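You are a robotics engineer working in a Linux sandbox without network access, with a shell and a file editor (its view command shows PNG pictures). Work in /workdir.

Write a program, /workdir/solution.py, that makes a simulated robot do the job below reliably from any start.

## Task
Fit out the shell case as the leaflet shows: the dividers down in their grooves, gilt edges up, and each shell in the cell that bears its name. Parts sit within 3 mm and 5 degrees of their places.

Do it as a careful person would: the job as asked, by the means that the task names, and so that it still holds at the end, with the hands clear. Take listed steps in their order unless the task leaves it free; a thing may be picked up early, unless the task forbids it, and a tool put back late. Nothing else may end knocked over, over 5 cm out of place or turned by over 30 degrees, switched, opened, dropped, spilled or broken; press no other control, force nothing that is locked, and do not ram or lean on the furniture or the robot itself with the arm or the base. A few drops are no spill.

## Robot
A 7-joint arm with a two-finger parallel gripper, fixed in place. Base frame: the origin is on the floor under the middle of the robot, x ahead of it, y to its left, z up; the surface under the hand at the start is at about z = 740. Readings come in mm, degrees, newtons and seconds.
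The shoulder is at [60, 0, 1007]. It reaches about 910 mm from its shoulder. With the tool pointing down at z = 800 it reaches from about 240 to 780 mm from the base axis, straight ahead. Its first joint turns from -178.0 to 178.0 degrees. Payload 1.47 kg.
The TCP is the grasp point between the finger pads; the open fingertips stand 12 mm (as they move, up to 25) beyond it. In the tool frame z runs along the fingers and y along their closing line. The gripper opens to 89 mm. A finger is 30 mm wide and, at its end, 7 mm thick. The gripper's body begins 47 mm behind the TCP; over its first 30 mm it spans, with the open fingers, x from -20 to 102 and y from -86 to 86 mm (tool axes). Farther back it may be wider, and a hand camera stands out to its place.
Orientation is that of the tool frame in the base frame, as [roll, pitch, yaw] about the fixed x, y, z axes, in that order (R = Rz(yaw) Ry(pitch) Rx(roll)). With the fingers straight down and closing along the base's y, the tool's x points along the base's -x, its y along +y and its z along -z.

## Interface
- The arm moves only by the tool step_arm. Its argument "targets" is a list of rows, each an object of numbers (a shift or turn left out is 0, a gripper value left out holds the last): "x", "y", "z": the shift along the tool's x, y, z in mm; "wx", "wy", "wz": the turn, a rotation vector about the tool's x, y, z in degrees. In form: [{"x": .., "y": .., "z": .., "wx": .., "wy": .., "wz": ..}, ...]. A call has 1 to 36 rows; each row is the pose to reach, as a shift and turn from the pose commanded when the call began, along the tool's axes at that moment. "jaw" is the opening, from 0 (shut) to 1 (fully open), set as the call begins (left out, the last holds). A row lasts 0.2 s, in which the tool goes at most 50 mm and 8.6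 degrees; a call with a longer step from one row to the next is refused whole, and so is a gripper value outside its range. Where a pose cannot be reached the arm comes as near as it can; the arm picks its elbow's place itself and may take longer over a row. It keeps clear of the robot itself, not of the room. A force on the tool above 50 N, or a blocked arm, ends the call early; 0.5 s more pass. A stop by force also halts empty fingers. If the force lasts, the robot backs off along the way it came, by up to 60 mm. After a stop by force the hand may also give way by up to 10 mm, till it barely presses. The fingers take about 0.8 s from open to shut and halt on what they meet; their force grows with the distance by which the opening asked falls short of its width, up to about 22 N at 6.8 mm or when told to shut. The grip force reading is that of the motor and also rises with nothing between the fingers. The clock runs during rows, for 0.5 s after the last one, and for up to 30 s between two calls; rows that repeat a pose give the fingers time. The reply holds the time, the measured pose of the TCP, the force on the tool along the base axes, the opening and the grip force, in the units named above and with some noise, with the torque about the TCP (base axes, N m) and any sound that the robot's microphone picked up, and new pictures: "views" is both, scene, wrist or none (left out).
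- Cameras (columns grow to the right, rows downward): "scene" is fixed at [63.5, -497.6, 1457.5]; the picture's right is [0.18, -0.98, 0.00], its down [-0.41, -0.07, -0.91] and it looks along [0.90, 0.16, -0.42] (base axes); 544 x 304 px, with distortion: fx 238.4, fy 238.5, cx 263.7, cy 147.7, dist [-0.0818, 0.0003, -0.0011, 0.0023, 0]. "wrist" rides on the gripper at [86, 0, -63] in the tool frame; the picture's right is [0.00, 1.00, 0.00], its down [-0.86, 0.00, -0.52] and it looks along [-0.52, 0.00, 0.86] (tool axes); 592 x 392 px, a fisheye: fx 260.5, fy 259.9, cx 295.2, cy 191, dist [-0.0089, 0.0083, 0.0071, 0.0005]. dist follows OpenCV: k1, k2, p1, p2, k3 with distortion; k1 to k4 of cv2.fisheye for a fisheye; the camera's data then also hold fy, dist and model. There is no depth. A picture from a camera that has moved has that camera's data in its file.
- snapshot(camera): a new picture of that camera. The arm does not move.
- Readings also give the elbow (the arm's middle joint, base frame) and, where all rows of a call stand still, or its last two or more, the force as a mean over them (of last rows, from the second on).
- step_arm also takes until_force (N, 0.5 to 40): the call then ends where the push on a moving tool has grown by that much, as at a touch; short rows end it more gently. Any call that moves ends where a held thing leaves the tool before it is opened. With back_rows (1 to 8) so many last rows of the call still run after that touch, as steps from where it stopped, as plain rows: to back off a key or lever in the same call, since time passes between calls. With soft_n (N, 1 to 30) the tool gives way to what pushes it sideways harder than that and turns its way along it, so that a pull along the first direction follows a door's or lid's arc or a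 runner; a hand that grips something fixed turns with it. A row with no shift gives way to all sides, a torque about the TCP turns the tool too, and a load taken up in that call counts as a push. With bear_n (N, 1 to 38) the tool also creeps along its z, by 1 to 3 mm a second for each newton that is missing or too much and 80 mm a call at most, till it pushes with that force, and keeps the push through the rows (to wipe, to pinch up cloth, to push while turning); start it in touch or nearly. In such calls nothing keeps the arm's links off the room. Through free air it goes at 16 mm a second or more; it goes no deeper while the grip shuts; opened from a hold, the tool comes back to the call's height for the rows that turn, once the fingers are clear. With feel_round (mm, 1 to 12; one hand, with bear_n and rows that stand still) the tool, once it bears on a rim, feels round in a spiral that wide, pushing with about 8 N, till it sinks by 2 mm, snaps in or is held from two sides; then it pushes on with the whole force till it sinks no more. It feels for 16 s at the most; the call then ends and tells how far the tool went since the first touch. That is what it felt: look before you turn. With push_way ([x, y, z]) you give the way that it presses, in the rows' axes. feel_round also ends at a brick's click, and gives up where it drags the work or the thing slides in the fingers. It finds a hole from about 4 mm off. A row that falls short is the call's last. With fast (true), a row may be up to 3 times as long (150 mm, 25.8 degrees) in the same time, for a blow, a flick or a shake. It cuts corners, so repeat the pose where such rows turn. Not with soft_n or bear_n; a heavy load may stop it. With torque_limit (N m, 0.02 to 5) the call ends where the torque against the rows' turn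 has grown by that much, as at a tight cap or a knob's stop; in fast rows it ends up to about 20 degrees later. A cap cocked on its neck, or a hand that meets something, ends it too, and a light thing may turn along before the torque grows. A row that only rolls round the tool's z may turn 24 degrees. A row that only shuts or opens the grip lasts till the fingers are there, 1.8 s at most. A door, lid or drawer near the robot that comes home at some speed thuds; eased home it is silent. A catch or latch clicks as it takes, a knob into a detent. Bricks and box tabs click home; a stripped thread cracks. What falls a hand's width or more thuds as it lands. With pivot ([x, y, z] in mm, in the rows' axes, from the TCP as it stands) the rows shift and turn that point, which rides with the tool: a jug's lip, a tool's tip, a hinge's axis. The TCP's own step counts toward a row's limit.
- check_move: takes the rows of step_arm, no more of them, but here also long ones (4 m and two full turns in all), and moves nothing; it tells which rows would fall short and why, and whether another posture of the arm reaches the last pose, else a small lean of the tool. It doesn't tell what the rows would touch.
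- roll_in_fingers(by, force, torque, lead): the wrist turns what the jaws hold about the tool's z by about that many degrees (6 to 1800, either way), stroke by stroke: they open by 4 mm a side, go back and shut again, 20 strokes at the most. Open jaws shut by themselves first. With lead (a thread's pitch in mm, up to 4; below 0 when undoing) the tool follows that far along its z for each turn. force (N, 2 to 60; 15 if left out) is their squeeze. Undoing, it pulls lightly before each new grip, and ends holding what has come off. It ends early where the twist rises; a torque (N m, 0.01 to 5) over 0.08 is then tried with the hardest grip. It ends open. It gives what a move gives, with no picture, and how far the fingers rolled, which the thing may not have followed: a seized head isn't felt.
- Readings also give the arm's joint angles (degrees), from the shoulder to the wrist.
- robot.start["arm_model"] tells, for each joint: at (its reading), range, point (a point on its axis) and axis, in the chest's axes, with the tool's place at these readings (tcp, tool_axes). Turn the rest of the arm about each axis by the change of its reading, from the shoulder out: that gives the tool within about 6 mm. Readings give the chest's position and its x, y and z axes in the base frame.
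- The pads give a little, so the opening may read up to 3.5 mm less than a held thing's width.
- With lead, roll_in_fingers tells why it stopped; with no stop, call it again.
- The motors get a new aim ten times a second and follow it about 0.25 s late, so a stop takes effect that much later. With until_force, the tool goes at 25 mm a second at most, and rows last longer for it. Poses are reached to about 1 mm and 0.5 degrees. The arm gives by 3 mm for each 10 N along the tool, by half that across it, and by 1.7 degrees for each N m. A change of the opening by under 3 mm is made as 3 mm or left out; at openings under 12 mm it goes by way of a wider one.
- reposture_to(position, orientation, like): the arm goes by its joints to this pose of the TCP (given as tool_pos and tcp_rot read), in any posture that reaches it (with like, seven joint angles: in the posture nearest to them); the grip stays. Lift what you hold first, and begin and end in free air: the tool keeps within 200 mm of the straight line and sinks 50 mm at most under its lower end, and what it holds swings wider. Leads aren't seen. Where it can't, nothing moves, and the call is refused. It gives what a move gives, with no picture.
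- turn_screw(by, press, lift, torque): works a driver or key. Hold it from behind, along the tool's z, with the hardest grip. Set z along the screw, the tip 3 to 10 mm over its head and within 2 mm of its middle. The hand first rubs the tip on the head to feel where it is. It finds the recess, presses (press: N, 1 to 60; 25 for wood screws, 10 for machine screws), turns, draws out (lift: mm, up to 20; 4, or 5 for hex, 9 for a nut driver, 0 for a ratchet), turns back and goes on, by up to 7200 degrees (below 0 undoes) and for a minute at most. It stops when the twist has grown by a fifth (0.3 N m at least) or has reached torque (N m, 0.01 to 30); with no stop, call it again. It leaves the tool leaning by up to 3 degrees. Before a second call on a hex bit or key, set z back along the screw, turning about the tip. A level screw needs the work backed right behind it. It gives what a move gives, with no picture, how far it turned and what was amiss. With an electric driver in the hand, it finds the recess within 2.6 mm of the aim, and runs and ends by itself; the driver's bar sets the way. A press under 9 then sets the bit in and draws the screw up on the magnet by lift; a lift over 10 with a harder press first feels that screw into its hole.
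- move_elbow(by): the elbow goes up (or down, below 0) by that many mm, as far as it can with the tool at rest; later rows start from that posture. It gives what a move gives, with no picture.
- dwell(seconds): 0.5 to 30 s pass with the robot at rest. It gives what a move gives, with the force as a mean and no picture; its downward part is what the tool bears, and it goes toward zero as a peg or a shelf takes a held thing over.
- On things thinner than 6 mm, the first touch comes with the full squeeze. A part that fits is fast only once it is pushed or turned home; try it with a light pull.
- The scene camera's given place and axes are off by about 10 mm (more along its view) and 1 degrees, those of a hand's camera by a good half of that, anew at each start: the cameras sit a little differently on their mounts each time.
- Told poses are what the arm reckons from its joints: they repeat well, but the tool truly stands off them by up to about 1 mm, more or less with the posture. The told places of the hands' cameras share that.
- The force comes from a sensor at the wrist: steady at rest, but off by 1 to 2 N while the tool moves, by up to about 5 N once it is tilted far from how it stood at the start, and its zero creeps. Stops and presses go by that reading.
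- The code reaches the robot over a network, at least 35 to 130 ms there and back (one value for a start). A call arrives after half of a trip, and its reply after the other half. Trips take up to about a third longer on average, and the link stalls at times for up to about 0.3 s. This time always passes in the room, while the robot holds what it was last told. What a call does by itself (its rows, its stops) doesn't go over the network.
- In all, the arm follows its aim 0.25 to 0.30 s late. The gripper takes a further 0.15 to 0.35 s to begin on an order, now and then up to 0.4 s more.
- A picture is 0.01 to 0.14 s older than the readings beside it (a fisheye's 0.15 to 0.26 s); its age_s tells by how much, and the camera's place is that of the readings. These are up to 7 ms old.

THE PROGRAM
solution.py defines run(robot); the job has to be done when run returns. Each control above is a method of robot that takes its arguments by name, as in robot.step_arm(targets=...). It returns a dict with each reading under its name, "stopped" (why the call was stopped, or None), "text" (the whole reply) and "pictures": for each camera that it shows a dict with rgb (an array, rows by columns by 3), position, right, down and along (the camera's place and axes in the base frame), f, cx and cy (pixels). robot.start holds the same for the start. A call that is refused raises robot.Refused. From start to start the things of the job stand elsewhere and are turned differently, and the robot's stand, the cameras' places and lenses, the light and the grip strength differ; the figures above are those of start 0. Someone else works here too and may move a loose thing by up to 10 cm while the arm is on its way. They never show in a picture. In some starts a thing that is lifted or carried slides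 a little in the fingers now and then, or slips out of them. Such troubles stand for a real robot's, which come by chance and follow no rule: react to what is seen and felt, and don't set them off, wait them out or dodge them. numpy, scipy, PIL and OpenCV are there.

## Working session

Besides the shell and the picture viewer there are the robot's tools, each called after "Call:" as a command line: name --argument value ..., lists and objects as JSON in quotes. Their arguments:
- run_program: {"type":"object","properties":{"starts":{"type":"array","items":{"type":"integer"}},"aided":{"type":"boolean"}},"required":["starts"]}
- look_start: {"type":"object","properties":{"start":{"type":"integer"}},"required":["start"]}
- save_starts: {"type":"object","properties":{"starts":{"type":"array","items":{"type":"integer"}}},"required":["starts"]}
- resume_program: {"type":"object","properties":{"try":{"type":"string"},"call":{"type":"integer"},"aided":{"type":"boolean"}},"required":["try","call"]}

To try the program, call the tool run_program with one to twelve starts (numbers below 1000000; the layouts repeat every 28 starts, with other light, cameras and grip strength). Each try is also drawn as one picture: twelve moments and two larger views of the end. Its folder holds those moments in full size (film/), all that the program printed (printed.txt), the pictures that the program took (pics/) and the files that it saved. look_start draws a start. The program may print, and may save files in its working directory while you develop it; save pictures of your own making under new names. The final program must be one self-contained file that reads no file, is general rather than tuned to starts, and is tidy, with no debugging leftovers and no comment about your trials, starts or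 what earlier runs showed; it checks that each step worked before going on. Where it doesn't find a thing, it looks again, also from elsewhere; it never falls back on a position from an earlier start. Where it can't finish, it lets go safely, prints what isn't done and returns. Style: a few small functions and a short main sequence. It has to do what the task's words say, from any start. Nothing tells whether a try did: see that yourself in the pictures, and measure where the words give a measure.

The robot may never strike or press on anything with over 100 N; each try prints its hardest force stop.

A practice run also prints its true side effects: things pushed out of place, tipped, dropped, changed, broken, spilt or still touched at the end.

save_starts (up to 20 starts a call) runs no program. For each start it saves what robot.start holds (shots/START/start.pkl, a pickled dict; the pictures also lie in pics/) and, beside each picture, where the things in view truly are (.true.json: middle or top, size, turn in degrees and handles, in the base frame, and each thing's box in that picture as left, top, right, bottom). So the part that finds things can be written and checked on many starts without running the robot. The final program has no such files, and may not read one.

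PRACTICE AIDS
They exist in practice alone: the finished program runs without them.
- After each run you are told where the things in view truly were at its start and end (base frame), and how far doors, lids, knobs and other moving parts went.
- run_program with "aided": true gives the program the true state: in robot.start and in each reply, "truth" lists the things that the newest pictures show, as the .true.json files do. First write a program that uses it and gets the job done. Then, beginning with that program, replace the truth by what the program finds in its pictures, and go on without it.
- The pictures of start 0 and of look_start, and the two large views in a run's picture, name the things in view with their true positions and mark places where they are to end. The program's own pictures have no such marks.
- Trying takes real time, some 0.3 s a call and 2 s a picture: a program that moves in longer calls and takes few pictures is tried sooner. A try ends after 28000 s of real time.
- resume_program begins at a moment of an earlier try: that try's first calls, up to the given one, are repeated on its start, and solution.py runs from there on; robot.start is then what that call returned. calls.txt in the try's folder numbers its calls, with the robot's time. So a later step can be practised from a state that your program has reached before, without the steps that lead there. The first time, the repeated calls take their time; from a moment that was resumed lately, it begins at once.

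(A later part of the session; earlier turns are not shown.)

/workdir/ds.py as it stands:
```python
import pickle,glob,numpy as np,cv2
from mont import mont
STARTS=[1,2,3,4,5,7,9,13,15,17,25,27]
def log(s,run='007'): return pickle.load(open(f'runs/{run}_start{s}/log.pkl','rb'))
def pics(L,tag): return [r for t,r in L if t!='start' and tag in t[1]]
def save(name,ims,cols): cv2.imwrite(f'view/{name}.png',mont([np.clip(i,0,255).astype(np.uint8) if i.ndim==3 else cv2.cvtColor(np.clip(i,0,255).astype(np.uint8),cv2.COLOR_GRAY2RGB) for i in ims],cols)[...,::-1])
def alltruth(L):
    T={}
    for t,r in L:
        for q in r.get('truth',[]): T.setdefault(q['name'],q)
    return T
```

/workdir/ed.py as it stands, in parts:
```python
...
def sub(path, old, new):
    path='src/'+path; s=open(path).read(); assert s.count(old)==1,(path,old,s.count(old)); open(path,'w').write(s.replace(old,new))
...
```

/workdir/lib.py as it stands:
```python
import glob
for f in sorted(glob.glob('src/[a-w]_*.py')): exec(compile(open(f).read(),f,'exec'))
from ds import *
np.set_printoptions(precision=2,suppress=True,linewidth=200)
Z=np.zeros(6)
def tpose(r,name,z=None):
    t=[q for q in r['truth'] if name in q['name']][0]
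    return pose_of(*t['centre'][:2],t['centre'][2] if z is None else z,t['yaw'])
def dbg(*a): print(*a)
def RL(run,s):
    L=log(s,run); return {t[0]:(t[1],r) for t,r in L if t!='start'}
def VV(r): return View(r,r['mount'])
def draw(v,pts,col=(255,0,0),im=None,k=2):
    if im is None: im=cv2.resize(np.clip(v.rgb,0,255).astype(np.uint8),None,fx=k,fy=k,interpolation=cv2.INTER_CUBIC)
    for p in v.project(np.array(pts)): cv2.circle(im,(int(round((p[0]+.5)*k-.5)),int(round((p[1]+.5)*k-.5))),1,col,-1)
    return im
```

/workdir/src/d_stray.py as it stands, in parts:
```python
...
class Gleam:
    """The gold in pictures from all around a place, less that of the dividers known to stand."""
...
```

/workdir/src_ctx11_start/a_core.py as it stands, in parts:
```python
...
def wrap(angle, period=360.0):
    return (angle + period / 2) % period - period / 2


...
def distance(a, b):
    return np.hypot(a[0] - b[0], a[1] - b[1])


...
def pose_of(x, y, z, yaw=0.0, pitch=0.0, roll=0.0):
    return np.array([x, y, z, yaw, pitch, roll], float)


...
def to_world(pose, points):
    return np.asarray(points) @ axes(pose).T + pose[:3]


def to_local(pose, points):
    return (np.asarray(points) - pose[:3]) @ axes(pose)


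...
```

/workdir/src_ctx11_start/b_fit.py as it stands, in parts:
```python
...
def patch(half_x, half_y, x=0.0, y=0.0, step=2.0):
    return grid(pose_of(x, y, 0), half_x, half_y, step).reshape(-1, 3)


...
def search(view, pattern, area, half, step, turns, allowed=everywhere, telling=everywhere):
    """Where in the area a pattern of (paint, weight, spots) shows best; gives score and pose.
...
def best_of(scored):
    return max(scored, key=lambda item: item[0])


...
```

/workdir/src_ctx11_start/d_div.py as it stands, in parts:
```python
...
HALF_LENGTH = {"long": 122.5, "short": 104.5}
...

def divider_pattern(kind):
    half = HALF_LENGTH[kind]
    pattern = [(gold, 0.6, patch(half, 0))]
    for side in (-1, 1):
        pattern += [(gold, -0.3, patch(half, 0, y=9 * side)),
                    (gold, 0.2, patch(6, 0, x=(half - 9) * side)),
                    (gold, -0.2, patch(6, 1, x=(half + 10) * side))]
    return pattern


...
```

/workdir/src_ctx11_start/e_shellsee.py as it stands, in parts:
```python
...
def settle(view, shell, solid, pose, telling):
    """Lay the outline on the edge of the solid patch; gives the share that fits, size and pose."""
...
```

Call:
run_program --starts '[0,1,2,3,4,5,6,7,8,9,10,11]' --aided true

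```text
start 0: the program ran to its end; ended at 229 s after 161 calls; force stops 0; side effects: none; picture: runs/042_start0/film.png
truly, at the start (base frame, mm): shell case middle [447.0, 204.0, 757.0], turned 93.0 degrees; long divider middle [521.0, 558.0, 760.0], turned -1.0 degrees; long divider middle [520.0, 510.0, 760.0], turned -1.0 degrees; short divider middle [520.0, 462.0, 760.0], turned -1.0 degrees; short divider middle [519.0, 414.0, 760.0], turned -1.0 degrees; small scallop shell middle [843.0, -110.0, 747.0], turned -37.0 degrees; small whelk shell middle [611.0, -14.0, 753.0], turned 163.0 degrees; small cockle shell middle [741.0, 58.0, 750.0], turned 2.0 degrees; small cowrie shell middle [509.0, -132.0, 750.0], turned -141.0 degrees; small red starfish middle [691.0, 239.0, 747.0], turned -73.0 degrees; small moon snail shell middle [670.0, -237.0, 750.0], turned 87.0 degrees; small turret shell middle [395.0, -1.0, 749.0], turned 177.0 degrees; small urchin shell middle [503.0, -210.0, 751.0], turned -119.0 degrees; small olive shell middle [399.0, -79.0, 750.0], turned 17.0 degrees; divider block middle [520.0, 486.0, 747.0], turned -1.0 degrees
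truly, at the end (base frame, mm): shell case middle [447.0, 204.0, 757.0], turned 93.0 degrees; long divider middle [412.0, 202.0, 760.0], turned 93.0 degrees; long divider middle [475.0, 251.0, 766.0], turned 79.0 degrees; short divider middle [520.0, 462.0, 760.0], turned -1.0 degrees; short divider middle [519.0, 414.0, 760.0], turned -1.0 degrees; small scallop shell middle [843.0, -110.0, 747.0], turned -37.0 degrees; small whelk shell middle [611.0, -14.0, 753.0], turned 163.0 degrees; small cockle shell middle [741.0, 58.0, 750.0], turned 2.0 degrees; small cowrie shell middle [509.0, -132.0, 750.0], turned -141.0 degrees; small red starfish middle [691.0, 239.0, 747.0], turned -73.0 degrees; small moon snail shell middle [670.0, -237.0, 750.0], turned 87.0 degrees; small turret shell middle [395.0, -1.0, 749.0], turned 177.0 degrees; small urchin shell middle [503.0, -210.0, 751.0], turned -119.0 degrees; small olive shell middle [399.0, -79.0, 750.0], turned 17.0 degrees; divider block middle [520.0, 486.0, 747.0], turned -1.0 degrees; shell case leaflet middle [923.0, 188.0, 873.0], turned -91.0 degrees

start 1: the program ran to its end; ended at 128 s after 94 calls; force stops 0; side effects: none; picture: runs/042_start1/film.png
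truly, at the start (base frame, mm): shell case middle [568.0, 157.0, 757.0], turned 173.0 degrees; long divider middle [578.0, 493.0, 760.0], turned 4.0 degrees; long divider middle [582.0, 445.0, 760.0], turned 4.0 degrees; short divider middle [586.0, 397.0, 760.0], turned 4.0 degrees; short divider middle [589.0, 349.0, 760.0], turned 4.0 degrees; small scallop shell middle [540.0, -251.0, 747.0], turned -96.0 degrees; small whelk shell middle [715.0, -43.0, 753.0], turned 41.0 degrees; small cockle shell middle [380.0, -157.0, 750.0], turned -125.0 degrees; small cowrie shell middle [316.0, -18.0, 750.0], turned 74.0 degrees; small red starfish middle [756.0, 55.0, 747.0], turned 7.0 degrees; small moon snail shell middle [637.0, -19.0, 750.0], turned 155.0 degrees; small turret shell middle [642.0, -120.0, 749.0], turned 61.0 degrees; small urchin shell middle [319.0, 72.0, 751.0], turned 147.0 degrees; small olive shell middle [444.0, -80.0, 750.0], turned -148.0 degrees
truly, at the end (base frame, mm): shell case middle [568.0, 157.0, 757.0], turned 173.0 degrees; long divider middle [576.0, 413.0, 758.0], turned 4.0 degrees; long divider middle [582.0, 445.0, 760.0], turned 4.0 degrees; short divider middle [586.0, 396.0, 760.0], turned 4.0 degrees; short divider middle [589.0, 349.0, 760.0], turned 4.0 degrees; small scallop shell middle [540.0, -251.0, 747.0], turned -96.0 degrees; small whelk shell middle [715.0, -43.0, 753.0], turned 41.0 degrees; small cockle shell middle [380.0, -157.0, 750.0], turned -125.0 degrees; small cowrie shell middle [316.0, -18.0, 750.0], turned 74.0 degrees; small red starfish middle [756.0, 55.0, 747.0], turned 7.0 degrees; small moon snail shell middle [637.0, -19.0, 750.0], turned 155.0 degrees; small turret shell middle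 [642.0, -120.0, 749.0], turned 61.0 degrees; small urchin shell middle [319.0, 72.0, 751.0], turned 147.0 degrees; small olive shell middle [444.0, -80.0, 750.0], turned -148.0 degrees; divider block middle [584.0, 421.0, 747.0], turned 4.0 degrees; shell case leaflet middle [906.0, 158.0, 873.0], turned -87.0 degrees

start 2: the program ran to its end; ended at 401 s after 272 calls; force stops 0; side effects: none; picture: runs/042_start2/film.png
truly, at the start (base frame, mm): shell case middle [625.0, 142.0, 757.0], turned -170.0 degrees; long divider middle [548.0, 547.0, 760.0], turned 18.0 degrees; long divider middle [562.0, 501.0, 760.0], turned 18.0 degrees; short divider middle [577.0, 455.0, 760.0], turned 18.0 degrees; short divider middle [592.0, 410.0, 760.0], turned 18.0 degrees; small scallop shell middle [311.0, 7.0, 747.0], turned -125.0 degrees; small whelk shell middle [485.0, -270.0, 753.0], turned 30.0 degrees; small cockle shell middle [538.0, -41.0, 750.0], turned 31.0 degrees; small cowrie shell middle [351.0, 102.0, 750.0], turned 43.0 degrees; small red starfish middle [699.0, -137.0, 747.0], turned 157.0 degrees; small moon snail shell middle [717.0, -44.0, 750.0], turned -50.0 degrees; small turret shell middle [571.0, -154.0, 749.0], turned 20.0 degrees; small urchin shell middle [377.0, -206.0, 751.0], turned -112.0 degrees; small olive shell middle [422.0, 161.0, 750.0], turned 124.0 degrees
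truly, at the end (base frame, mm): shell case middle [658.0, 227.0, 757.0], turned -171.0 degrees; long divider middle [663.0, 193.0, 760.0], turned 9.0 degrees; long divider middle [652.0, 261.0, 760.0], turned 9.0 degrees; short divider middle [617.0, 221.0, 760.0], turned 99.0 degrees; short divider middle [679.0, 282.0, 777.0], turned 75.0 degrees; small scallop shell middle [311.0, 7.0, 747.0], turned -125.0 degrees; small whelk shell middle [485.0, -270.0, 753.0], turned 30.0 degrees; small cockle shell middle [538.0, -41.0, 750.0], turned 31.0 degrees; small cowrie shell middle [351.0, 102.0, 750.0], turned 43.0 degrees; small red starfish middle [699.0, -137.0, 747.0], turned 157.0 degrees; small moon snail shell middle [717.0, -44.0, 750.0], turned -50.0 degrees; small turret shell middle [571.0, -154.0, 749.0], turned 20.0 degrees; small urchin shell middle [377.0, -206.0, 751.0], turned -112.0 degrees; small olive shell middle [422.0, 161.0, 750.0], turned 124.0 degrees; shell case leaflet middle [909.0, 211.0, 873.0], turned -88.0 degrees; divider block middle [570.0, 478.0, 747.0], turned 18.0 degrees

start 3: the program ran to its end; ended at 308 s after 201 calls; force stops 0; side effects: none; picture: runs/042_start3/film.png
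truly, at the start (base frame, mm): shell case middle [388.0, 73.0, 757.0], turned 94.0 degrees; long divider middle [676.0, 465.0, 760.0], turned -6.0 degrees; long divider middle [671.0, 418.0, 760.0], turned -6.0 degrees; short divider middle [666.0, 370.0, 760.0], turned -6.0 degrees; short divider middle [661.0, 322.0, 760.0], turned -6.0 degrees; small scallop shell middle [584.0, -152.0, 747.0], turned -13.0 degrees; small whelk shell middle [731.0, -47.0, 753.0], turned -115.0 degrees; small cockle shell middle [650.0, -41.0, 750.0], turned 86.0 degrees; small cowrie shell middle [366.0, -133.0, 750.0], turned -11.0 degrees; small red starfish middle [677.0, 69.0, 747.0], turned 119.0 degrees; small moon snail shell middle [448.0, -138.0, 750.0], turned -94.0 degrees; small turret shell middle [678.0, -151.0, 749.0], turned 151.0 degrees; small urchin shell middle [574.0, 78.0, 751.0], turned -41.0 degrees; small olive shell middle [597.0, -271.0, 750.0], turned 42.0 degrees
truly, at the end (base frame, mm): shell case middle [388.0, 73.0, 757.0], turned 94.0 degrees; long divider middle [353.0, 71.0, 760.0], turned 94.0 degrees; long divider middle [422.0, 76.0, 760.0], turned 94.0 degrees; short divider middle [519.0, 250.0, 743.0], turned -2.0 degrees; short divider middle [661.0, 322.0, 760.0], turned -6.0 degrees; small scallop shell middle [584.0, -152.0, 747.0], turned -13.0 degrees; small whelk shell middle [731.0, -47.0, 753.0], turned -115.0 degrees; small cockle shell middle [650.0, -41.0, 750.0], turned 86.0 degrees; small cowrie shell middle [366.0, -133.0, 750.0], turned -11.0 degrees; small red starfish middle [677.0, 69.0, 747.0], turned 119.0 degrees; small moon snail shell middle [448.0, -138.0, 750.0], turned -94.0 degrees; small turret shell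 middle [678.0, -151.0, 749.0], turned 151.0 degrees; small urchin shell middle [574.0, 78.0, 751.0], turned -41.0 degrees; small olive shell middle [597.0, -271.0, 750.0], turned 42.0 degrees; divider block middle [668.0, 394.0, 747.0], turned -6.0 degrees; shell case leaflet middle [892.0, 123.0, 873.0], turned -87.0 degrees

start 4: the program crashed; ended at 289 s after 174 calls; force stops 0; side effects: none; picture: runs/042_start4/film.png
truly, at the start (base frame, mm): shell case middle [596.0, 304.0, 757.0], turned -92.0 degrees; long divider middle [602.0, 646.0, 760.0], turned -32.0 degrees; long divider middle [577.0, 605.0, 760.0], turned -32.0 degrees; short divider middle [552.0, 564.0, 760.0], turned -32.0 degrees; short divider middle [527.0, 523.0, 760.0], turned -32.0 degrees; small scallop shell middle [349.0, -36.0, 747.0], turned 134.0 degrees; small whelk shell middle [540.0, 136.0, 753.0], turned 171.0 degrees; small cockle shell middle [761.0, 15.0, 750.0], turned -138.0 degrees; small cowrie shell middle [364.0, 79.0, 750.0], turned -135.0 degrees; small red starfish middle [718.0, 116.0, 747.0], turned -45.0 degrees; small moon snail shell middle [496.0, 72.0, 750.0], turned -105.0 degrees; small turret shell middle [679.0, -57.0, 749.0], turned 173.0 degrees; small urchin shell middle [580.0, 65.0, 751.0], turned 79.0 degrees; small olive shell middle [428.0, 213.0, 750.0], turned 91.0 degrees
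truly, at the end (base frame, mm): shell case middle [596.0, 304.0, 757.0], turned -92.0 degrees; long divider middle [630.0, 303.0, 760.0], turned 88.0 degrees; long divider middle [562.0, 304.0, 760.0], turned 88.0 degrees; short divider middle [592.0, 307.0, 777.0], turned 1.0 degrees; short divider middle [587.0, 516.0, 760.0], turned 18.0 degrees; small scallop shell middle [349.0, -36.0, 747.0], turned 134.0 degrees; small whelk shell middle [540.0, 136.0, 753.0], turned 171.0 degrees; small cockle shell middle [761.0, 15.0, 750.0], turned -138.0 degrees; small cowrie shell middle [364.0, 79.0, 750.0], turned -135.0 degrees; small red starfish middle [718.0, 116.0, 747.0], turned -45.0 degrees; small moon snail shell middle [496.0, 72.0, 750.0], turned -105.0 degrees; small turret shell middle [679.0, -57.0, 749.0], turned 173.0 degrees; small urchin shell middle [580.0, 65.0, 751.0], turned 79.0 degrees; small olive shell middle [428.0, 213.0, 750.0], turned 91.0 degrees; shell case leaflet middle [892.0, 308.0, 873.0], turned -91.0 degrees; divider block middle [565.0, 585.0, 747.0], turned 18.0 degrees
Traceback (most recent call last):
  File "solution.py", line 1920, in run
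    _run(Spy(robot))
    ~~~~^^^^^^^^^^^^
  File "solution.py", line 1839, in run
    for i in range(index): fit_divider(bench, i)
                           ~~~~~~~~~~~^^^^^^^^^^
  File "solution.py", line 945, in fit_divider
    lower_divider(arm, aim_divider(bench, kind, groove, grip))
                       ~~~~~~~~~~~^^^^^^^^^^^^^^^^^^^^^^^^^^^
  File "solution.py", line 877, in aim_divider
    bench.travel(pose + 45 * UP, RIM + 55)
    ~~~~~~~~~~~~^^^^^^^^^^^^^^^^^^^^^^^^^^
  File "solution.py", line 584, in travel
    arm.go(pose)
    ~~~~~~^^^^^^
  File "solution.py", line 266, in go
    raise Trouble(f"the arm stopped on its way: {self.reply['stopped']}")
<run_path>.Trouble: the arm stopped on its way: stopped in row 8: the held thing left the tool; the commanded pose is now the measured one

start 5: the program ran to its end; ended at 136 s after 99 calls; force stops 0; side effects: none; picture: runs/042_start5/film.png
truly, at the start (base frame, mm): shell case middle [495.0, 272.0, 757.0], turned -180.0 degrees; long divider middle [440.0, 593.0, 760.0], turned -3.0 degrees; long divider middle [437.0, 545.0, 760.0], turned -3.0 degrees; short divider middle [435.0, 498.0, 760.0], turned -3.0 degrees; short divider middle [432.0, 450.0, 760.0], turned -3.0 degrees; small scallop shell middle [470.0, -87.0, 747.0], turned -52.0 degrees; small whelk shell middle [678.0, 197.0, 753.0], turned -118.0 degrees; small cockle shell middle [643.0, 48.0, 750.0], turned 84.0 degrees; small cowrie shell middle [383.0, 10.0, 750.0], turned -73.0 degrees; small red starfish middle [750.0, -18.0, 747.0], turned 170.0 degrees; small moon snail shell middle [555.0, 23.0, 750.0], turned 80.0 degrees; small turret shell middle [703.0, 98.0, 749.0], turned 86.0 degrees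; small urchin shell middle [566.0, -166.0, 751.0], turned 41.0 degrees; small olive shell middle [441.0, 87.0, 750.0], turned -111.0 degrees; divider block middle [436.0, 522.0, 747.0], turned -3.0 degrees; shell case leaflet middle [888.0, 267.0, 873.0], turned -90.0 degrees
truly, at the end (base frame, mm): shell case middle [495.0, 272.0, 757.0], turned -180.0 degrees; long divider middle [478.0, 455.0, 777.0], turned 67.0 degrees; long divider middle [437.0, 546.0, 760.0], turned -3.0 degrees; short divider middle [435.0, 498.0, 760.0], turned -3.0 degrees; short divider middle [432.0, 450.0, 760.0], turned -3.0 degrees; small scallop shell middle [470.0, -87.0, 747.0], turned -52.0 degrees; small whelk shell middle [678.0, 197.0, 753.0], turned -118.0 degrees; small cockle shell middle [643.0, 48.0, 750.0], turned 84.0 degrees; small cowrie shell middle [383.0, 10.0, 750.0], turned -73.0 degrees; small red starfish middle [750.0, -18.0, 747.0], turned 170.0 degrees; small moon snail shell middle [555.0, 23.0, 750.0], turned 80.0 degrees; small turret shell middle [703.0, 98.0, 749.0], turned 86.0 degrees; small urchin shell middle [566.0, -166.0, 751.0], turned 41.0 degrees; small olive shell middle [441.0, 87.0, 750.0], turned -111.0 degrees; divider block middle [436.0, 521.0, 747.0], turned -3.0 degrees; shell case leaflet middle [888.0, 267.0, 873.0], turned -90.0 degrees

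start 6: the program crashed; ended at 207 s after 139 calls; force stops 0; side effects: sc strip1 is still touched; picture: runs/042_start6/film.png
truly, at the start (base frame, mm): shell case middle [596.0, 209.0, 757.0], turned -89.0 degrees; long divider middle [503.0, 546.0, 760.0], turned 8.0 degrees; long divider middle [509.0, 498.0, 760.0], turned 8.0 degrees; short divider middle [516.0, 451.0, 760.0], turned 8.0 degrees; short divider middle [523.0, 403.0, 760.0], turned 8.0 degrees; small scallop shell middle [746.0, -13.0, 747.0], turned 5.0 degrees; small whelk shell middle [493.0, -15.0, 753.0], turned -108.0 degrees; small cockle shell middle [642.0, 0.0, 750.0], turned 114.0 degrees; small cowrie shell middle [547.0, -190.0, 750.0], turned -142.0 degrees; small red starfish middle [769.0, 229.0, 747.0], turned 125.0 degrees; small moon snail shell middle [590.0, -109.0, 750.0], turned -139.0 degrees; small turret shell middle [566.0, -18.0, 749.0], turned 78.0 degrees; small urchin shell middle [413.0, -128.0, 751.0], turned 166.0 degrees; small olive shell middle [670.0, -238.0, 750.0], turned -139.0 degrees; divider block middle [513.0, 474.0, 747.0], turned 8.0 degrees
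truly, at the end (base frame, mm): shell case middle [596.0, 209.0, 757.0], turned -89.0 degrees; long divider middle [631.0, 210.0, 760.0], turned 91.0 degrees; long divider middle [562.0, 208.0, 774.0], turned 91.0 degrees; short divider middle [516.0, 451.0, 760.0], turned 8.0 degrees; short divider middle [523.0, 403.0, 760.0], turned 8.0 degrees; small scallop shell middle [746.0, -13.0, 747.0], turned 5.0 degrees; small whelk shell middle [493.0, -15.0, 753.0], turned -108.0 degrees; small cockle shell middle [642.0, 0.0, 750.0], turned 114.0 degrees; small cowrie shell middle [547.0, -190.0, 750.0], turned -142.0 degrees; small red starfish middle [769.0, 229.0, 747.0], turned 125.0 degrees; small moon snail shell middle [590.0, -109.0, 750.0], turned -139.0 degrees; small turret shell middle [566.0, -18.0, 749.0], turned 78.0 degrees; small urchin shell middle [413.0, -128.0, 751.0], turned 166.0 degrees; small olive shell middle [670.0, -238.0, 750.0], turned -139.0 degrees; divider block middle [513.0, 474.0, 747.0], turned 8.0 degrees; shell case leaflet middle [933.0, 129.0, 873.0], turned -90.0 degrees
Traceback (most recent call last):
  File "solution.py", line 1920, in run
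    _run(Spy(robot))
    ~~~~^^^^^^^^^^^^
  File "solution.py", line 1839, in run
    for i in range(index): fit_divider(bench, i)
                           ~~~~~~~~~~~^^^^^^^^^^
  File "solution.py", line 945, in fit_divider
    lower_divider(arm, aim_divider(bench, kind, groove, grip))
    ~~~~~~~~~~~~~^^^^^^^^^^^^^^^^^^^^^^^^^^^^^^^^^^^^^^^^^^^^^
  File "solution.py", line 908, in lower_divider
    raise Trouble("the divider does not go into its groove")
<run_path>.Trouble: the divider does not go into its groove

start 7: the program ran to its end; ended at 274 s after 184 calls; force stops 0; side effects: none; picture: runs/042_start7/film.png
truly, at the start (base frame, mm): shell case middle [605.0, 0.0, 757.0], turned -90.0 degrees; long divider middle [553.0, 331.0, 760.0], turned 8.0 degrees; long divider middle [560.0, 283.0, 760.0], turned 8.0 degrees; short divider middle [567.0, 236.0, 760.0], turned 8.0 degrees; short divider middle [574.0, 188.0, 760.0], turned 8.0 degrees; small scallop shell middle [830.0, -319.0, 747.0], turned -6.0 degrees; small whelk shell middle [630.0, -299.0, 753.0], turned 5.0 degrees; small cockle shell middle [795.0, -186.0, 750.0], turned 119.0 degrees; small cowrie shell middle [399.0, -282.0, 750.0], turned -137.0 degrees; small red starfish middle [679.0, -204.0, 747.0], turned 78.0 degrees; small moon snail shell middle [759.0, -388.0, 750.0], turned -11.0 degrees; small turret shell middle [425.0, -83.0, 749.0], turned -41.0 degrees; small urchin shell middle [562.0, -360.0, 751.0], turned -156.0 degrees; small olive shell middle [772.0, -87.0, 750.0], turned -34.0 degrees
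truly, at the end (base frame, mm): shell case middle [605.0, 0.0, 757.0], turned -90.0 degrees; long divider middle [640.0, 0.0, 760.0], turned -90.0 degrees; long divider middle [571.0, 0.0, 760.0], turned 90.0 degrees; short divider middle [575.0, 148.0, 750.0], turned 4.0 degrees; short divider middle [574.0, 188.0, 760.0], turned 8.0 degrees; small whelk shell middle [630.0, -299.0, 753.0], turned 5.0 degrees; small cockle shell middle [795.0, -186.0, 750.0], turned 119.0 degrees; small cowrie shell middle [399.0, -282.0, 750.0], turned -137.0 degrees; small red starfish middle [679.0, -204.0, 747.0], turned 78.0 degrees; small turret shell middle [425.0, -83.0, 749.0], turned -41.0 degrees; small urchin shell middle [562.0, -360.0, 751.0], turned -156.0 degrees; small olive shell middle [772.0, -87.0, 750.0], turned -34.0 degrees; divider block middle [563.0, 259.0, 747.0], turned 8.0 degrees; shell case leaflet middle [955.0, -54.0, 873.0], turned -91.0 degrees

start 8: the program ran to its end; ended at 133 s after 93 calls; force stops 0; side effects: none; picture: runs/042_start8/film.png
truly, at the start (base frame, mm): shell case middle [430.0, 340.0, 757.0], turned -90.0 degrees; long divider middle [460.0, 663.0, 760.0], turned -4.0 degrees; long divider middle [456.0, 615.0, 760.0], turned -4.0 degrees; short divider middle [453.0, 567.0, 760.0], turned -4.0 degrees; short divider middle [449.0, 519.0, 760.0], turned -4.0 degrees; small scallop shell middle [458.0, 95.0, 747.0], turned -31.0 degrees; small whelk shell middle [760.0, 67.0, 753.0], turned -169.0 degrees; small cockle shell middle [436.0, -62.0, 750.0], turned 135.0 degrees; small cowrie shell middle [364.0, 51.0, 750.0], turned -122.0 degrees; small red starfish middle [634.0, -53.0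, 747.0], turned -98.0 degrees; small moon snail shell middle [627.0, 51.0, 750.0], turned 130.0 degrees; small turret shell middle [604.0, 320.0, 749.0], turned -3.0 degrees; small urchin shell middle [670.0, 128.0, 751.0], turned 171.0 degrees; small olive shell middle [661.0, 229.0, 750.0], turned -146.0 degrees; divider block middle [455.0, 591.0, 747.0], turned -4.0 degrees
truly, at the end (base frame, mm): shell case middle [430.0, 340.0, 757.0], turned -90.0 degrees; long divider middle [482.0, 535.0, 777.0], turned 34.0 degrees; long divider middle [456.0, 615.0, 760.0], turned -4.0 degrees; short divider middle [453.0, 567.0, 760.0], turned -4.0 degrees; short divider middle [449.0, 519.0, 760.0], turned -4.0 degrees; small scallop shell middle [458.0, 95.0, 747.0], turned -31.0 degrees; small whelk shell middle [760.0, 67.0, 753.0], turned -169.0 degrees; small cockle shell middle [436.0, -62.0, 750.0], turned 135.0 degrees; small cowrie shell middle [364.0, 51.0, 750.0], turned -122.0 degrees; small red starfish middle [634.0, -53.0, 747.0], turned -98.0 degrees; small moon snail shell middle [627.0, 51.0, 750.0], turned 130.0 degrees; small turret shell middle [604.0, 320.0, 749.0], turned -3.0 degrees; small urchin shell middle [670.0, 128.0, 751.0], turned 171.0 degrees; small olive shell middle [661.0, 229.0, 750.0], turned -146.0 degrees; divider block middle [455.0, 591.0, 747.0], turned -4.0 degrees; shell case leaflet middle [894.0, 353.0, 873.0], turned -92.0 degrees

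start 9: the program ran to its end; ended at 339 s after 223 calls; force stops 0; side effects: none; picture: runs/042_start9/film.png
truly, at the start (base frame, mm): shell case middle [541.0, 297.0, 757.0], turned -97.0 degrees; long divider middle [505.0, 659.0, 760.0], turned 4.0 degrees; long divider middle [508.0, 611.0, 760.0], turned 4.0 degrees; short divider middle [511.0, 563.0, 760.0], turned 4.0 degrees; short divider middle [515.0, 515.0, 760.0], turned 4.0 degrees; small scallop shell middle [728.0, 305.0, 747.0], turned -166.0 degrees; small whelk shell middle [326.0, -125.0, 753.0], turned 5.0 degrees; small cockle shell middle [536.0, -38.0, 750.0], turned 157.0 degrees; small cowrie shell middle [721.0, -121.0, 750.0], turned 121.0 degrees; small red starfish middle [455.0, 8.0, 747.0], turned -106.0 degrees; small moon snail shell middle [727.0, 146.0, 750.0], turned 61.0 degrees; small turret shell middle [713.0, 41.0, 749.0], turned 101.0 degrees; small urchin shell middle [553.0, 105.0, 751.0], turned 61.0 degrees; small olive shell middle [622.0, -92.0, 750.0], turned 27.0 degrees
truly, at the end (base frame, mm): shell case middle [541.0, 297.0, 757.0], turned -97.0 degrees; long divider middle [576.0, 294.0, 760.0], turned 83.0 degrees; long divider middle [507.0, 302.0, 760.0], turned 83.0 degrees; short divider middle [537.0, 258.0, 760.0], turned -7.0 degrees; short divider middle [541.0, 344.0, 777.0], turned -6.0 degrees; small scallop shell middle [728.0, 305.0, 747.0], turned -166.0 degrees; small whelk shell middle [326.0, -125.0, 753.0], turned 5.0 degrees; small cockle shell middle [536.0, -38.0, 750.0], turned 157.0 degrees; small cowrie shell middle [721.0, -121.0, 750.0], turned 121.0 degrees; small red starfish middle [455.0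, 8.0, 747.0], turned -106.0 degrees; small moon snail shell middle [727.0, 146.0, 750.0], turned 61.0 degrees; small turret shell middle [713.0, 41.0, 749.0], turned 101.0 degrees; small urchin shell middle [553.0, 105.0, 751.0], turned 61.0 degrees; small olive shell middle [622.0, -92.0, 750.0], turned 27.0 degrees; shell case leaflet middle [909.0, 312.0, 873.0], turned -89.0 degrees; divider block middle [510.0, 587.0, 747.0], turned 4.0 degrees

start 10: the program ran to its end; ended at 430 s after 263 calls; force stops 0; side effects: none; picture: runs/042_start10/film.png
truly, at the start (base frame, mm): shell case middle [555.0, 250.0, 757.0], turned -90.0 degrees; long divider middle [474.0, 612.0, 760.0], turned -6.0 degrees; long divider middle [469.0, 565.0, 760.0], turned -6.0 degrees; short divider middle [464.0, 517.0, 760.0], turned -6.0 degrees; short divider middle [458.0, 469.0, 760.0], turned -6.0 degrees; small scallop shell middle [624.0, -9.0, 747.0], turned -47.0 degrees; small whelk shell middle [505.0, 68.0, 753.0], turned -92.0 degrees; small cockle shell middle [422.0, -198.0, 750.0], turned -83.0 degrees; small cowrie shell middle [432.0, -58.0, 750.0], turned 138.0 degrees; small red starfish middle [733.0, 108.0, 747.0], turned 36.0 degrees; small moon snail shell middle [744.0, -14.0, 750.0], turned 153.0 degrees; small turret shell middle [583.0, -188.0, 749.0], turned 42.0 degrees; small urchin shell middle [306.0, 148.0, 751.0], turned 96.0 degrees; small olive shell middle [492.0, -155.0, 750.0], turned -11.0 degrees
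truly, at the end (base frame, mm): shell case middle [497.0, 286.0, 757.0], turned -91.0 degrees; long divider middle [531.0, 286.0, 760.0], turned 89.0 degrees; long divider middle [463.0, 287.0, 760.0], turned 89.0 degrees; short divider middle [496.0, 245.0, 760.0], turned 179.0 degrees; short divider middle [458.0, 461.0, 769.0], turned -6.0 degrees; small scallop shell middle [624.0, -9.0, 747.0], turned -47.0 degrees; small whelk shell middle [505.0, 68.0, 753.0], turned -92.0 degrees; small cockle shell middle [422.0, -198.0, 750.0], turned -83.0 degrees; small cowrie shell middle [432.0, -58.0, 750.0], turned 138.0 degrees; small red starfish middle [733.0, 108.0, 747.0], turned 36.0 degrees; small moon snail shell middle [744.0, -14.0, 750.0], turned 153.0 degrees; small turret shell middle [583.0, -188.0, 749.0], turned 42.0 degrees; small urchin shell middle [306.0, 148.0, 751.0], turned 96.0 degrees; small olive shell middle [492.0, -155.0, 750.0], turned -11.0 degrees; divider block middle [466.0, 541.0, 747.0], turned -6.0 degrees; shell case leaflet middle [908.0, 345.0, 873.0], turned -88.0 degrees

start 11: the program ran to its end; ended at 327 s after 225 calls; force stops 0; side effects: none; picture: runs/042_start11/film.png
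truly, at the start (base frame, mm): shell case middle [552.0, 139.0, 757.0], turned -89.0 degrees; long divider middle [538.0, 483.0, 760.0], turned -12.0 degrees; long divider middle [528.0, 436.0, 760.0], turned -12.0 degrees; short divider middle [519.0, 389.0, 760.0], turned -12.0 degrees; short divider middle [509.0, 342.0, 760.0], turned -12.0 degrees; small scallop shell middle [403.0, -186.0, 747.0], turned -81.0 degrees; small whelk shell middle [744.0, 248.0, 753.0], turned -128.0 degrees; small cockle shell middle [724.0, 37.0, 750.0], turned -146.0 degrees; small cowrie shell middle [517.0, -72.0, 750.0], turned 28.0 degrees; small red starfish middle [623.0, -137.0, 747.0], turned -140.0 degrees; small moon snail shell middle [593.0, -254.0, 750.0], turned 92.0 degrees; small turret shell middle [739.0, -38.0, 749.0], turned 13.0 degrees; small urchin shell middle [744.0, -134.0, 751.0], turned 132.0 degrees; small olive shell middle [375.0, 177.0, 750.0], turned 15.0 degrees; divider block middle [523.0, 413.0, 747.0], turned -12.0 degrees
truly, at the end (base frame, mm): shell case middle [552.0, 139.0, 757.0], turned -89.0 degrees; long divider middle [586.0, 140.0, 760.0], turned 91.0 degrees; long divider middle [517.0, 139.0, 760.0], turned 91.0 degrees; short divider middle [553.0, 99.0, 760.0], turned 1.0 degrees; short divider middle [540.0, 202.0, 777.0], turned -2.0 degrees; small scallop shell middle [403.0, -186.0, 747.0], turned -81.0 degrees; small whelk shell middle [744.0, 248.0, 753.0], turned -128.0 degrees; small cockle shell middle [724.0, 37.0, 750.0], turned -146.0 degrees; small cowrie shell middle [517.0, -72.0, 750.0], turned 28.0 degrees; small red starfish middle [623.0, -137.0, 747.0], turned -140.0 degrees; small moon snail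 shell middle [593.0, -254.0, 750.0], turned 92.0 degrees; small turret shell middle [739.0, -38.0, 749.0], turned 13.0 degrees; small urchin shell middle [744.0, -134.0, 751.0], turned 132.0 degrees; small olive shell middle [375.0, 177.0, 750.0], turned 15.0 degrees; shell case leaflet middle [896.0, 168.0, 873.0], turned -88.0 degrees; divider block middle [523.0, 413.0, 747.0], turned -12.0 degrees
```

```bash
cd /workdir && grep -h "^[0-9]* T " runs/042_start*/dbg.txt | awk '$9!=0' | cut -c1-120; cat runs/042_start6/dbg.txt | cut -c1-150; cat runs/042_start4/dbg.txt | tail -3| cut -c1-150; cat > t.py <<'E'
from lib import *
ims=[]
for s in (0,1,3,5,7,10):
    L=RL('042',s); ks=[k for k in L if 'ring_views' in L[k][0]]
    for k in ks[2::4]: ims.append(VV(L[k][1]).rgb)
save('a',ims,3)
E
python t.py
```

```text
161 T long divider [475.0, 251.0, 766.0] 79.0 88 [746.0, 787.0]
94 T long divider [576.0, 413.0, 758.0] 4.0 90 [755.0, 761.0]
94 T short divider [586.0, 396.0, 760.0] 4.0 8 [746.0, 774.0]
225 T short divider [540.0, 202.0, 777.0] -2.0 90 [774.0, 780.0]
272 T short divider [679.0, 282.0, 777.0] 75.0 90 [774.0, 780.0]
201 T short divider [519.0, 250.0, 743.0] -2.0 90 [740.0, 746.0]
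99 T long divider [478.0, 455.0, 777.0] 67.0 90 [774.0, 780.0]
184 T short divider [575.0, 148.0, 750.0] 4.0 128 [740.0, 761.0]
93 T long divider [482.0, 535.0, 777.0] 34.0 90 [774.0, 780.0]
223 T short divider [541.0, 344.0, 777.0] -6.0 90 [774.0, 780.0]
61 TILT long divider [531.0, 460.0, 835.0] 29.0 12
65 held [ 0.1  0.1  0.   0.1 -0.  -0. ] 5.9
69   lower () 1.9 [-0.1, 0.5, 0.8] [-0.1, -0.03, 0.01]
81 pressed 0.1
104 TILT long divider [516.0, 423.0, 817.0] 29.0 10
108 held [-0.  -0.2  0.   0.1 -0.  -0. ] 5.9
111   lower () 30.3 [-0.3, -0.7, 0.5] [-0.02, -0.07, -0.01]
113   lower [0.  0.6 0.  0. ] 30.7 [-0.2, 0.0, 0.2] [-0.02, -0.1, -0.01]
115   lower [-0.  -0.6 -0.  -0. ] 30.4 [-0.4, -0.1, 0.5] [-0.05, -0.06, 0.0]
117   lower [0.7 0.  0.  0. ] 30.5 [-0.3, -0.1, 0.2] [-0.03, -0.05, -0.02]
119   lower [-0.7 -0.  -0.  -0. ] 30.0 [-0.3, -0.2, 0.6] [-0.05, -0.07, -0.03]
121   lower [0.  0.4 0.  0.3] 30.5 [-0.4, -0.2, 0.6] [0.01, -0.07, -0.03]
123   lower [-0.  -0.4 -0.  -0.3] 30.6 [-0.3, 0.0, 0.2] [-0.03, -0.07, -0.03]
125   lower [ 0.   0.4  0.  -0.3] 30.3 [-0.1, 0.0, 0.3] [-0.02, -0.09, 0.01]
127   lower [-0.  -0.4 -0.   0.3] 30.3 [-0.4, -0.1, 0.2] [-0.06, -0.08, -0.02]
129   lower [0.  1.3 0.  0. ] 30.6 [0.2, -0.1, 0.5] [0.03, -0.11, 0.03]
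131   lower [-0.  -1.3 -0.  -0. ] 30.4 [-0.6, 0.0, 0.2] [-0.05, -0.11, -0.04]
133   lower [1.5 0.  0.  0. ] 30.5 [-0.4, 0.1, 0.4] [-0.03, -0.08, -0.01]
135   lower [-1.5 -0.  -0.  -0. ] 29.8 [0.0, 0.3, 0.5] [-0.09, -0.09, -0.02]
137   lower [2.5 0.  0.  0. ] 30.7 [-0.1, -0.1, 0.5] [0.01, -0.06, 0.01]
139   lower [-2.5 -0.  -0.  -0. ] 30.6 [0.5, 2.7, 0.3] [0.03, -0.1, 0.0]
151 pressed -0.7
174 LOST 289.2 fit_divider>aim_divider>travel [589.4 262.  830.   -1.7  25.1   0.1] gap 0.0
174 TILT short divider [592.0, 307.0, 777.0] 1.0 90
```

View /workdir/view/a.png

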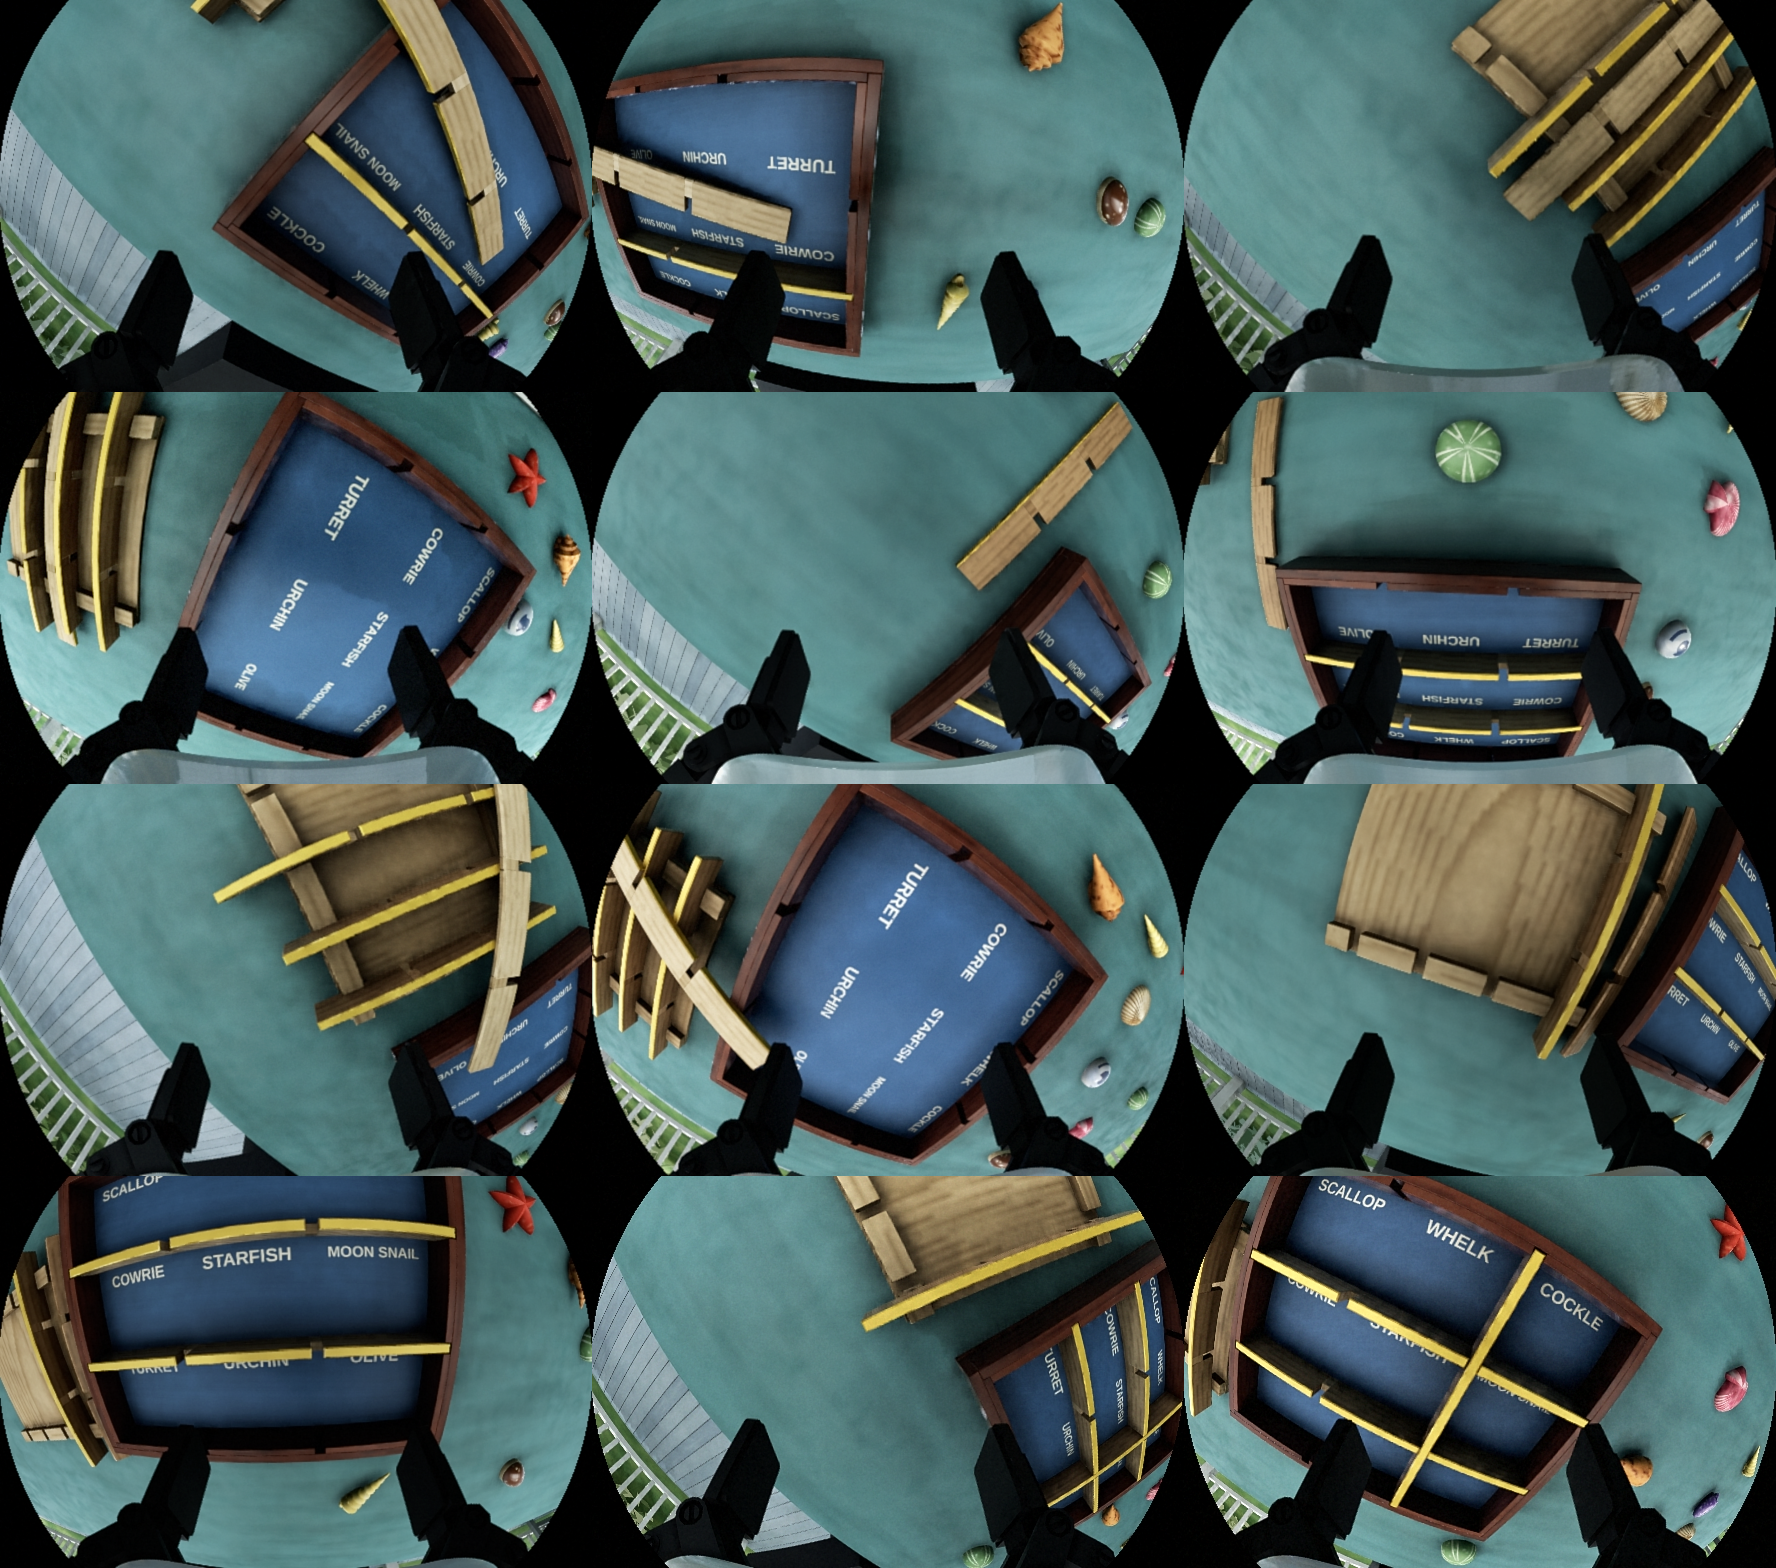

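```bash
cd /workdir && python - <<'E'
from ed import *
sub('d_div.py','''def divider_pattern(kind):
    half = HALF_LENGTH[kind]
    pattern = [(gold, 0.6, patch(half, 0))]
    for side in (-1, 1):
        pattern += [(gold, -0.3, patch(half, 0, y=9 * side)),
                    (gold, 0.2, patch(6, 0, x=(half - 9) * side)),
                    (gold, -0.2, patch(6, 1, x=(half + 10) * side))]''','''def divider_pattern(kind, like=gold):
    half = HALF_LENGTH[kind]
    pattern = [(like, 0.6, patch(half, 0))]
    for side in (-1, 1):
        pattern += [(like, -0.3, patch(half, 0, y=9 * side)),
                    (like, 0.2, patch(6, 0, x=(half - 9) * side)),
                    (like, -0.2, patch(6, 1, x=(half + 10) * side))]''')
E
cat > t.py <<'E'
from lib import *
import sys,time
run=sys.argv[1]
for s in map(int,sys.argv[2:]):
    L=RL(run,s); ks=[k for k in L if 'ring_views' in L[k][0]]
    if not ks: continue
    kind,known,place=eval([l for l in open(f'runs/{run}_start{s}/dbg.txt') if 'KNOWN' in l][0].split('KNOWN')[1])
    known=[(k,np.array(p)) for k,p in known]; place=np.array(place)
    T=[q for k in ks for q in L[k][1]['truth'] if kind+' divider' in q['name'] and all(distance(q['centre'],p)>6 for _,p in known)][-1]
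    t0=time.time()
    g=Gleam([VV(L[k][1]) for k in ks],known)
    found=[search(g,divider_pattern(kind,np.float32),pose_of(*place[:2],z),(130,130),3,range(0,180,2)) for z in range(743,804,10)]
    t1=time.time()
    found.sort(key=lambda f:-f[0])
    res=[g.settle(kind,pose+pose_of(0,0,0,0,0,roll)) for _,pose in found[:3] for roll in (-60,60)]
    sc,p=best_of(res); c=to_world(p,[0,0,-14])
    print(s,kind,'true',T['centre'],T['yaw'],T['tilt'],'| search',round(found[0][0],2),found[0][1][:4],'| fit',round(sc,3),'err',to_local(pose_of(*T['centre'],T['yaw']),c),round(wrap(p[3]-T['yaw'],180),1),p[4:],np.round([r[0] for r in res],2),round(t1-t0,1),round(time.time()-t1,1))
E
python t.py 042 0 1 2 3 5 7 8 9 10 11
```

```text
0 long true [475.0, 251.0, 766.0] 79.0 88 | search 0.12 [436.7 109.7 753.   78. ] | fit 0.0 err [-142.01    3.74    3.33] -1.5 [   0.75 -175.  ] [0. 0. 0. 0. 0. 0.] 1.0 5.9
1 long true [576.0, 413.0, 758.0] 4.0 90 | search 0.05 [568.  390.4 773.    4. ] | fit 0.0 err [  9.8  -30.13  32.19] -0.1 [   1.3  -162.14] [0. 0. 0. 0. 0. 0.] 1.0 5.6
2 short true [679.0, 282.0, 777.0] 75.0 90 | search 0.05 [686.  279.2 773.   76. ] | fit 0.0 err [ 47.46 -29.47  16.69] -2.1 [   0.21 -174.36] [0. 0. 0. 0. 0. 0.] 0.4 5.6
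3 short true [519.0, 250.0, 743.0] -2.0 90 | search 0.12 [524.8 260.8 743.  178. ] | fit 0.0 err [1.01 4.85 3.97] 0.8 [ -0.26 121.96] [0. 0. 0. 0. 0. 0.] 0.4 6.1
5 long true [478.0, 455.0, 777.0] 67.0 90 | search 0.07 [487.4 452.3 773.   66. ] | fit 0.0 err [  1.97 -15.22  10.88] 1.3 [   0.78 -176.13] [0. 0. 0. 0. 0. 0.] 1.0 7.6
7 short true [575.0, 148.0, 750.0] 4.0 128 | search 0.13 [465.1   4.8 753.   54. ] | fit 0.0 err [-126.63 -131.72   12.38] 47.9 [  3.48 146.28] [ 0.    0.    0.    0.   -0.23  0.  ] 0.5 5.9
8 long true [482.0, 535.0, 777.0] 34.0 90 | search 0.17 [499.5 387.5 753.  144. ] | fit 0.025 err [0.43 1.27 0.34] -0.5 [-0.14 88.47] [ 0.    0.   -0.14 -0.15  0.03  0.02] 1.1 9.0
9 short true [541.0, 344.0, 777.0] -6.0 90 | search 0.1 [533.9 336.3 773.  174. ] | fit 0.022 err [ -3.58  10.41 -10.03] 0.7 [  0.16 -94.04] [0.01 0.02 0.02 0.02 0.01 0.02] 0.5 8.9
10 short true [458.0, 461.0, 769.0] -6.0 0 | search 0.54 [454.7 463.2 783.  174. ] | fit 0.312 err [-1.9   1.6  -1.05] -0.2 [-0.27 -0.33] [0.31 0.31 0.31 0.31 0.31 0.14] 0.5 9.1
11 short true [540.0, 202.0, 777.0] -2.0 90 | search 0.13 [536.6 193.5 773.  178. ] | fit 0.024 err [1.18 1.29 2.35] -0.2 [ -0.48 -96.06] [0.   0.   0.   0.02 0.01 0.01] 0.5 7.5
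```

```bash
cd /workdir && cat > t2.py <<'E'
from lib import *
ims=[]
for s in (5,2):
    L=RL('042',s); ks=[k for k in L if 'ring_views' in L[k][0]]
    kind,known,place=eval([l for l in open(f'runs/042_start{s}/dbg.txt') if 'KNOWN' in l][0].split('KNOWN')[1])
    g=Gleam([VV(L[k][1]) for k in ks],[(k,np.array(p)) for k,p in known])
    for v,m in list(zip(g.views,g.masks))[(4 if s==5 else 0):][:3]: ims+= [v.rgb, m*255]
save('a',ims,4)
E
python t2.py
```

```text
(no output)
```

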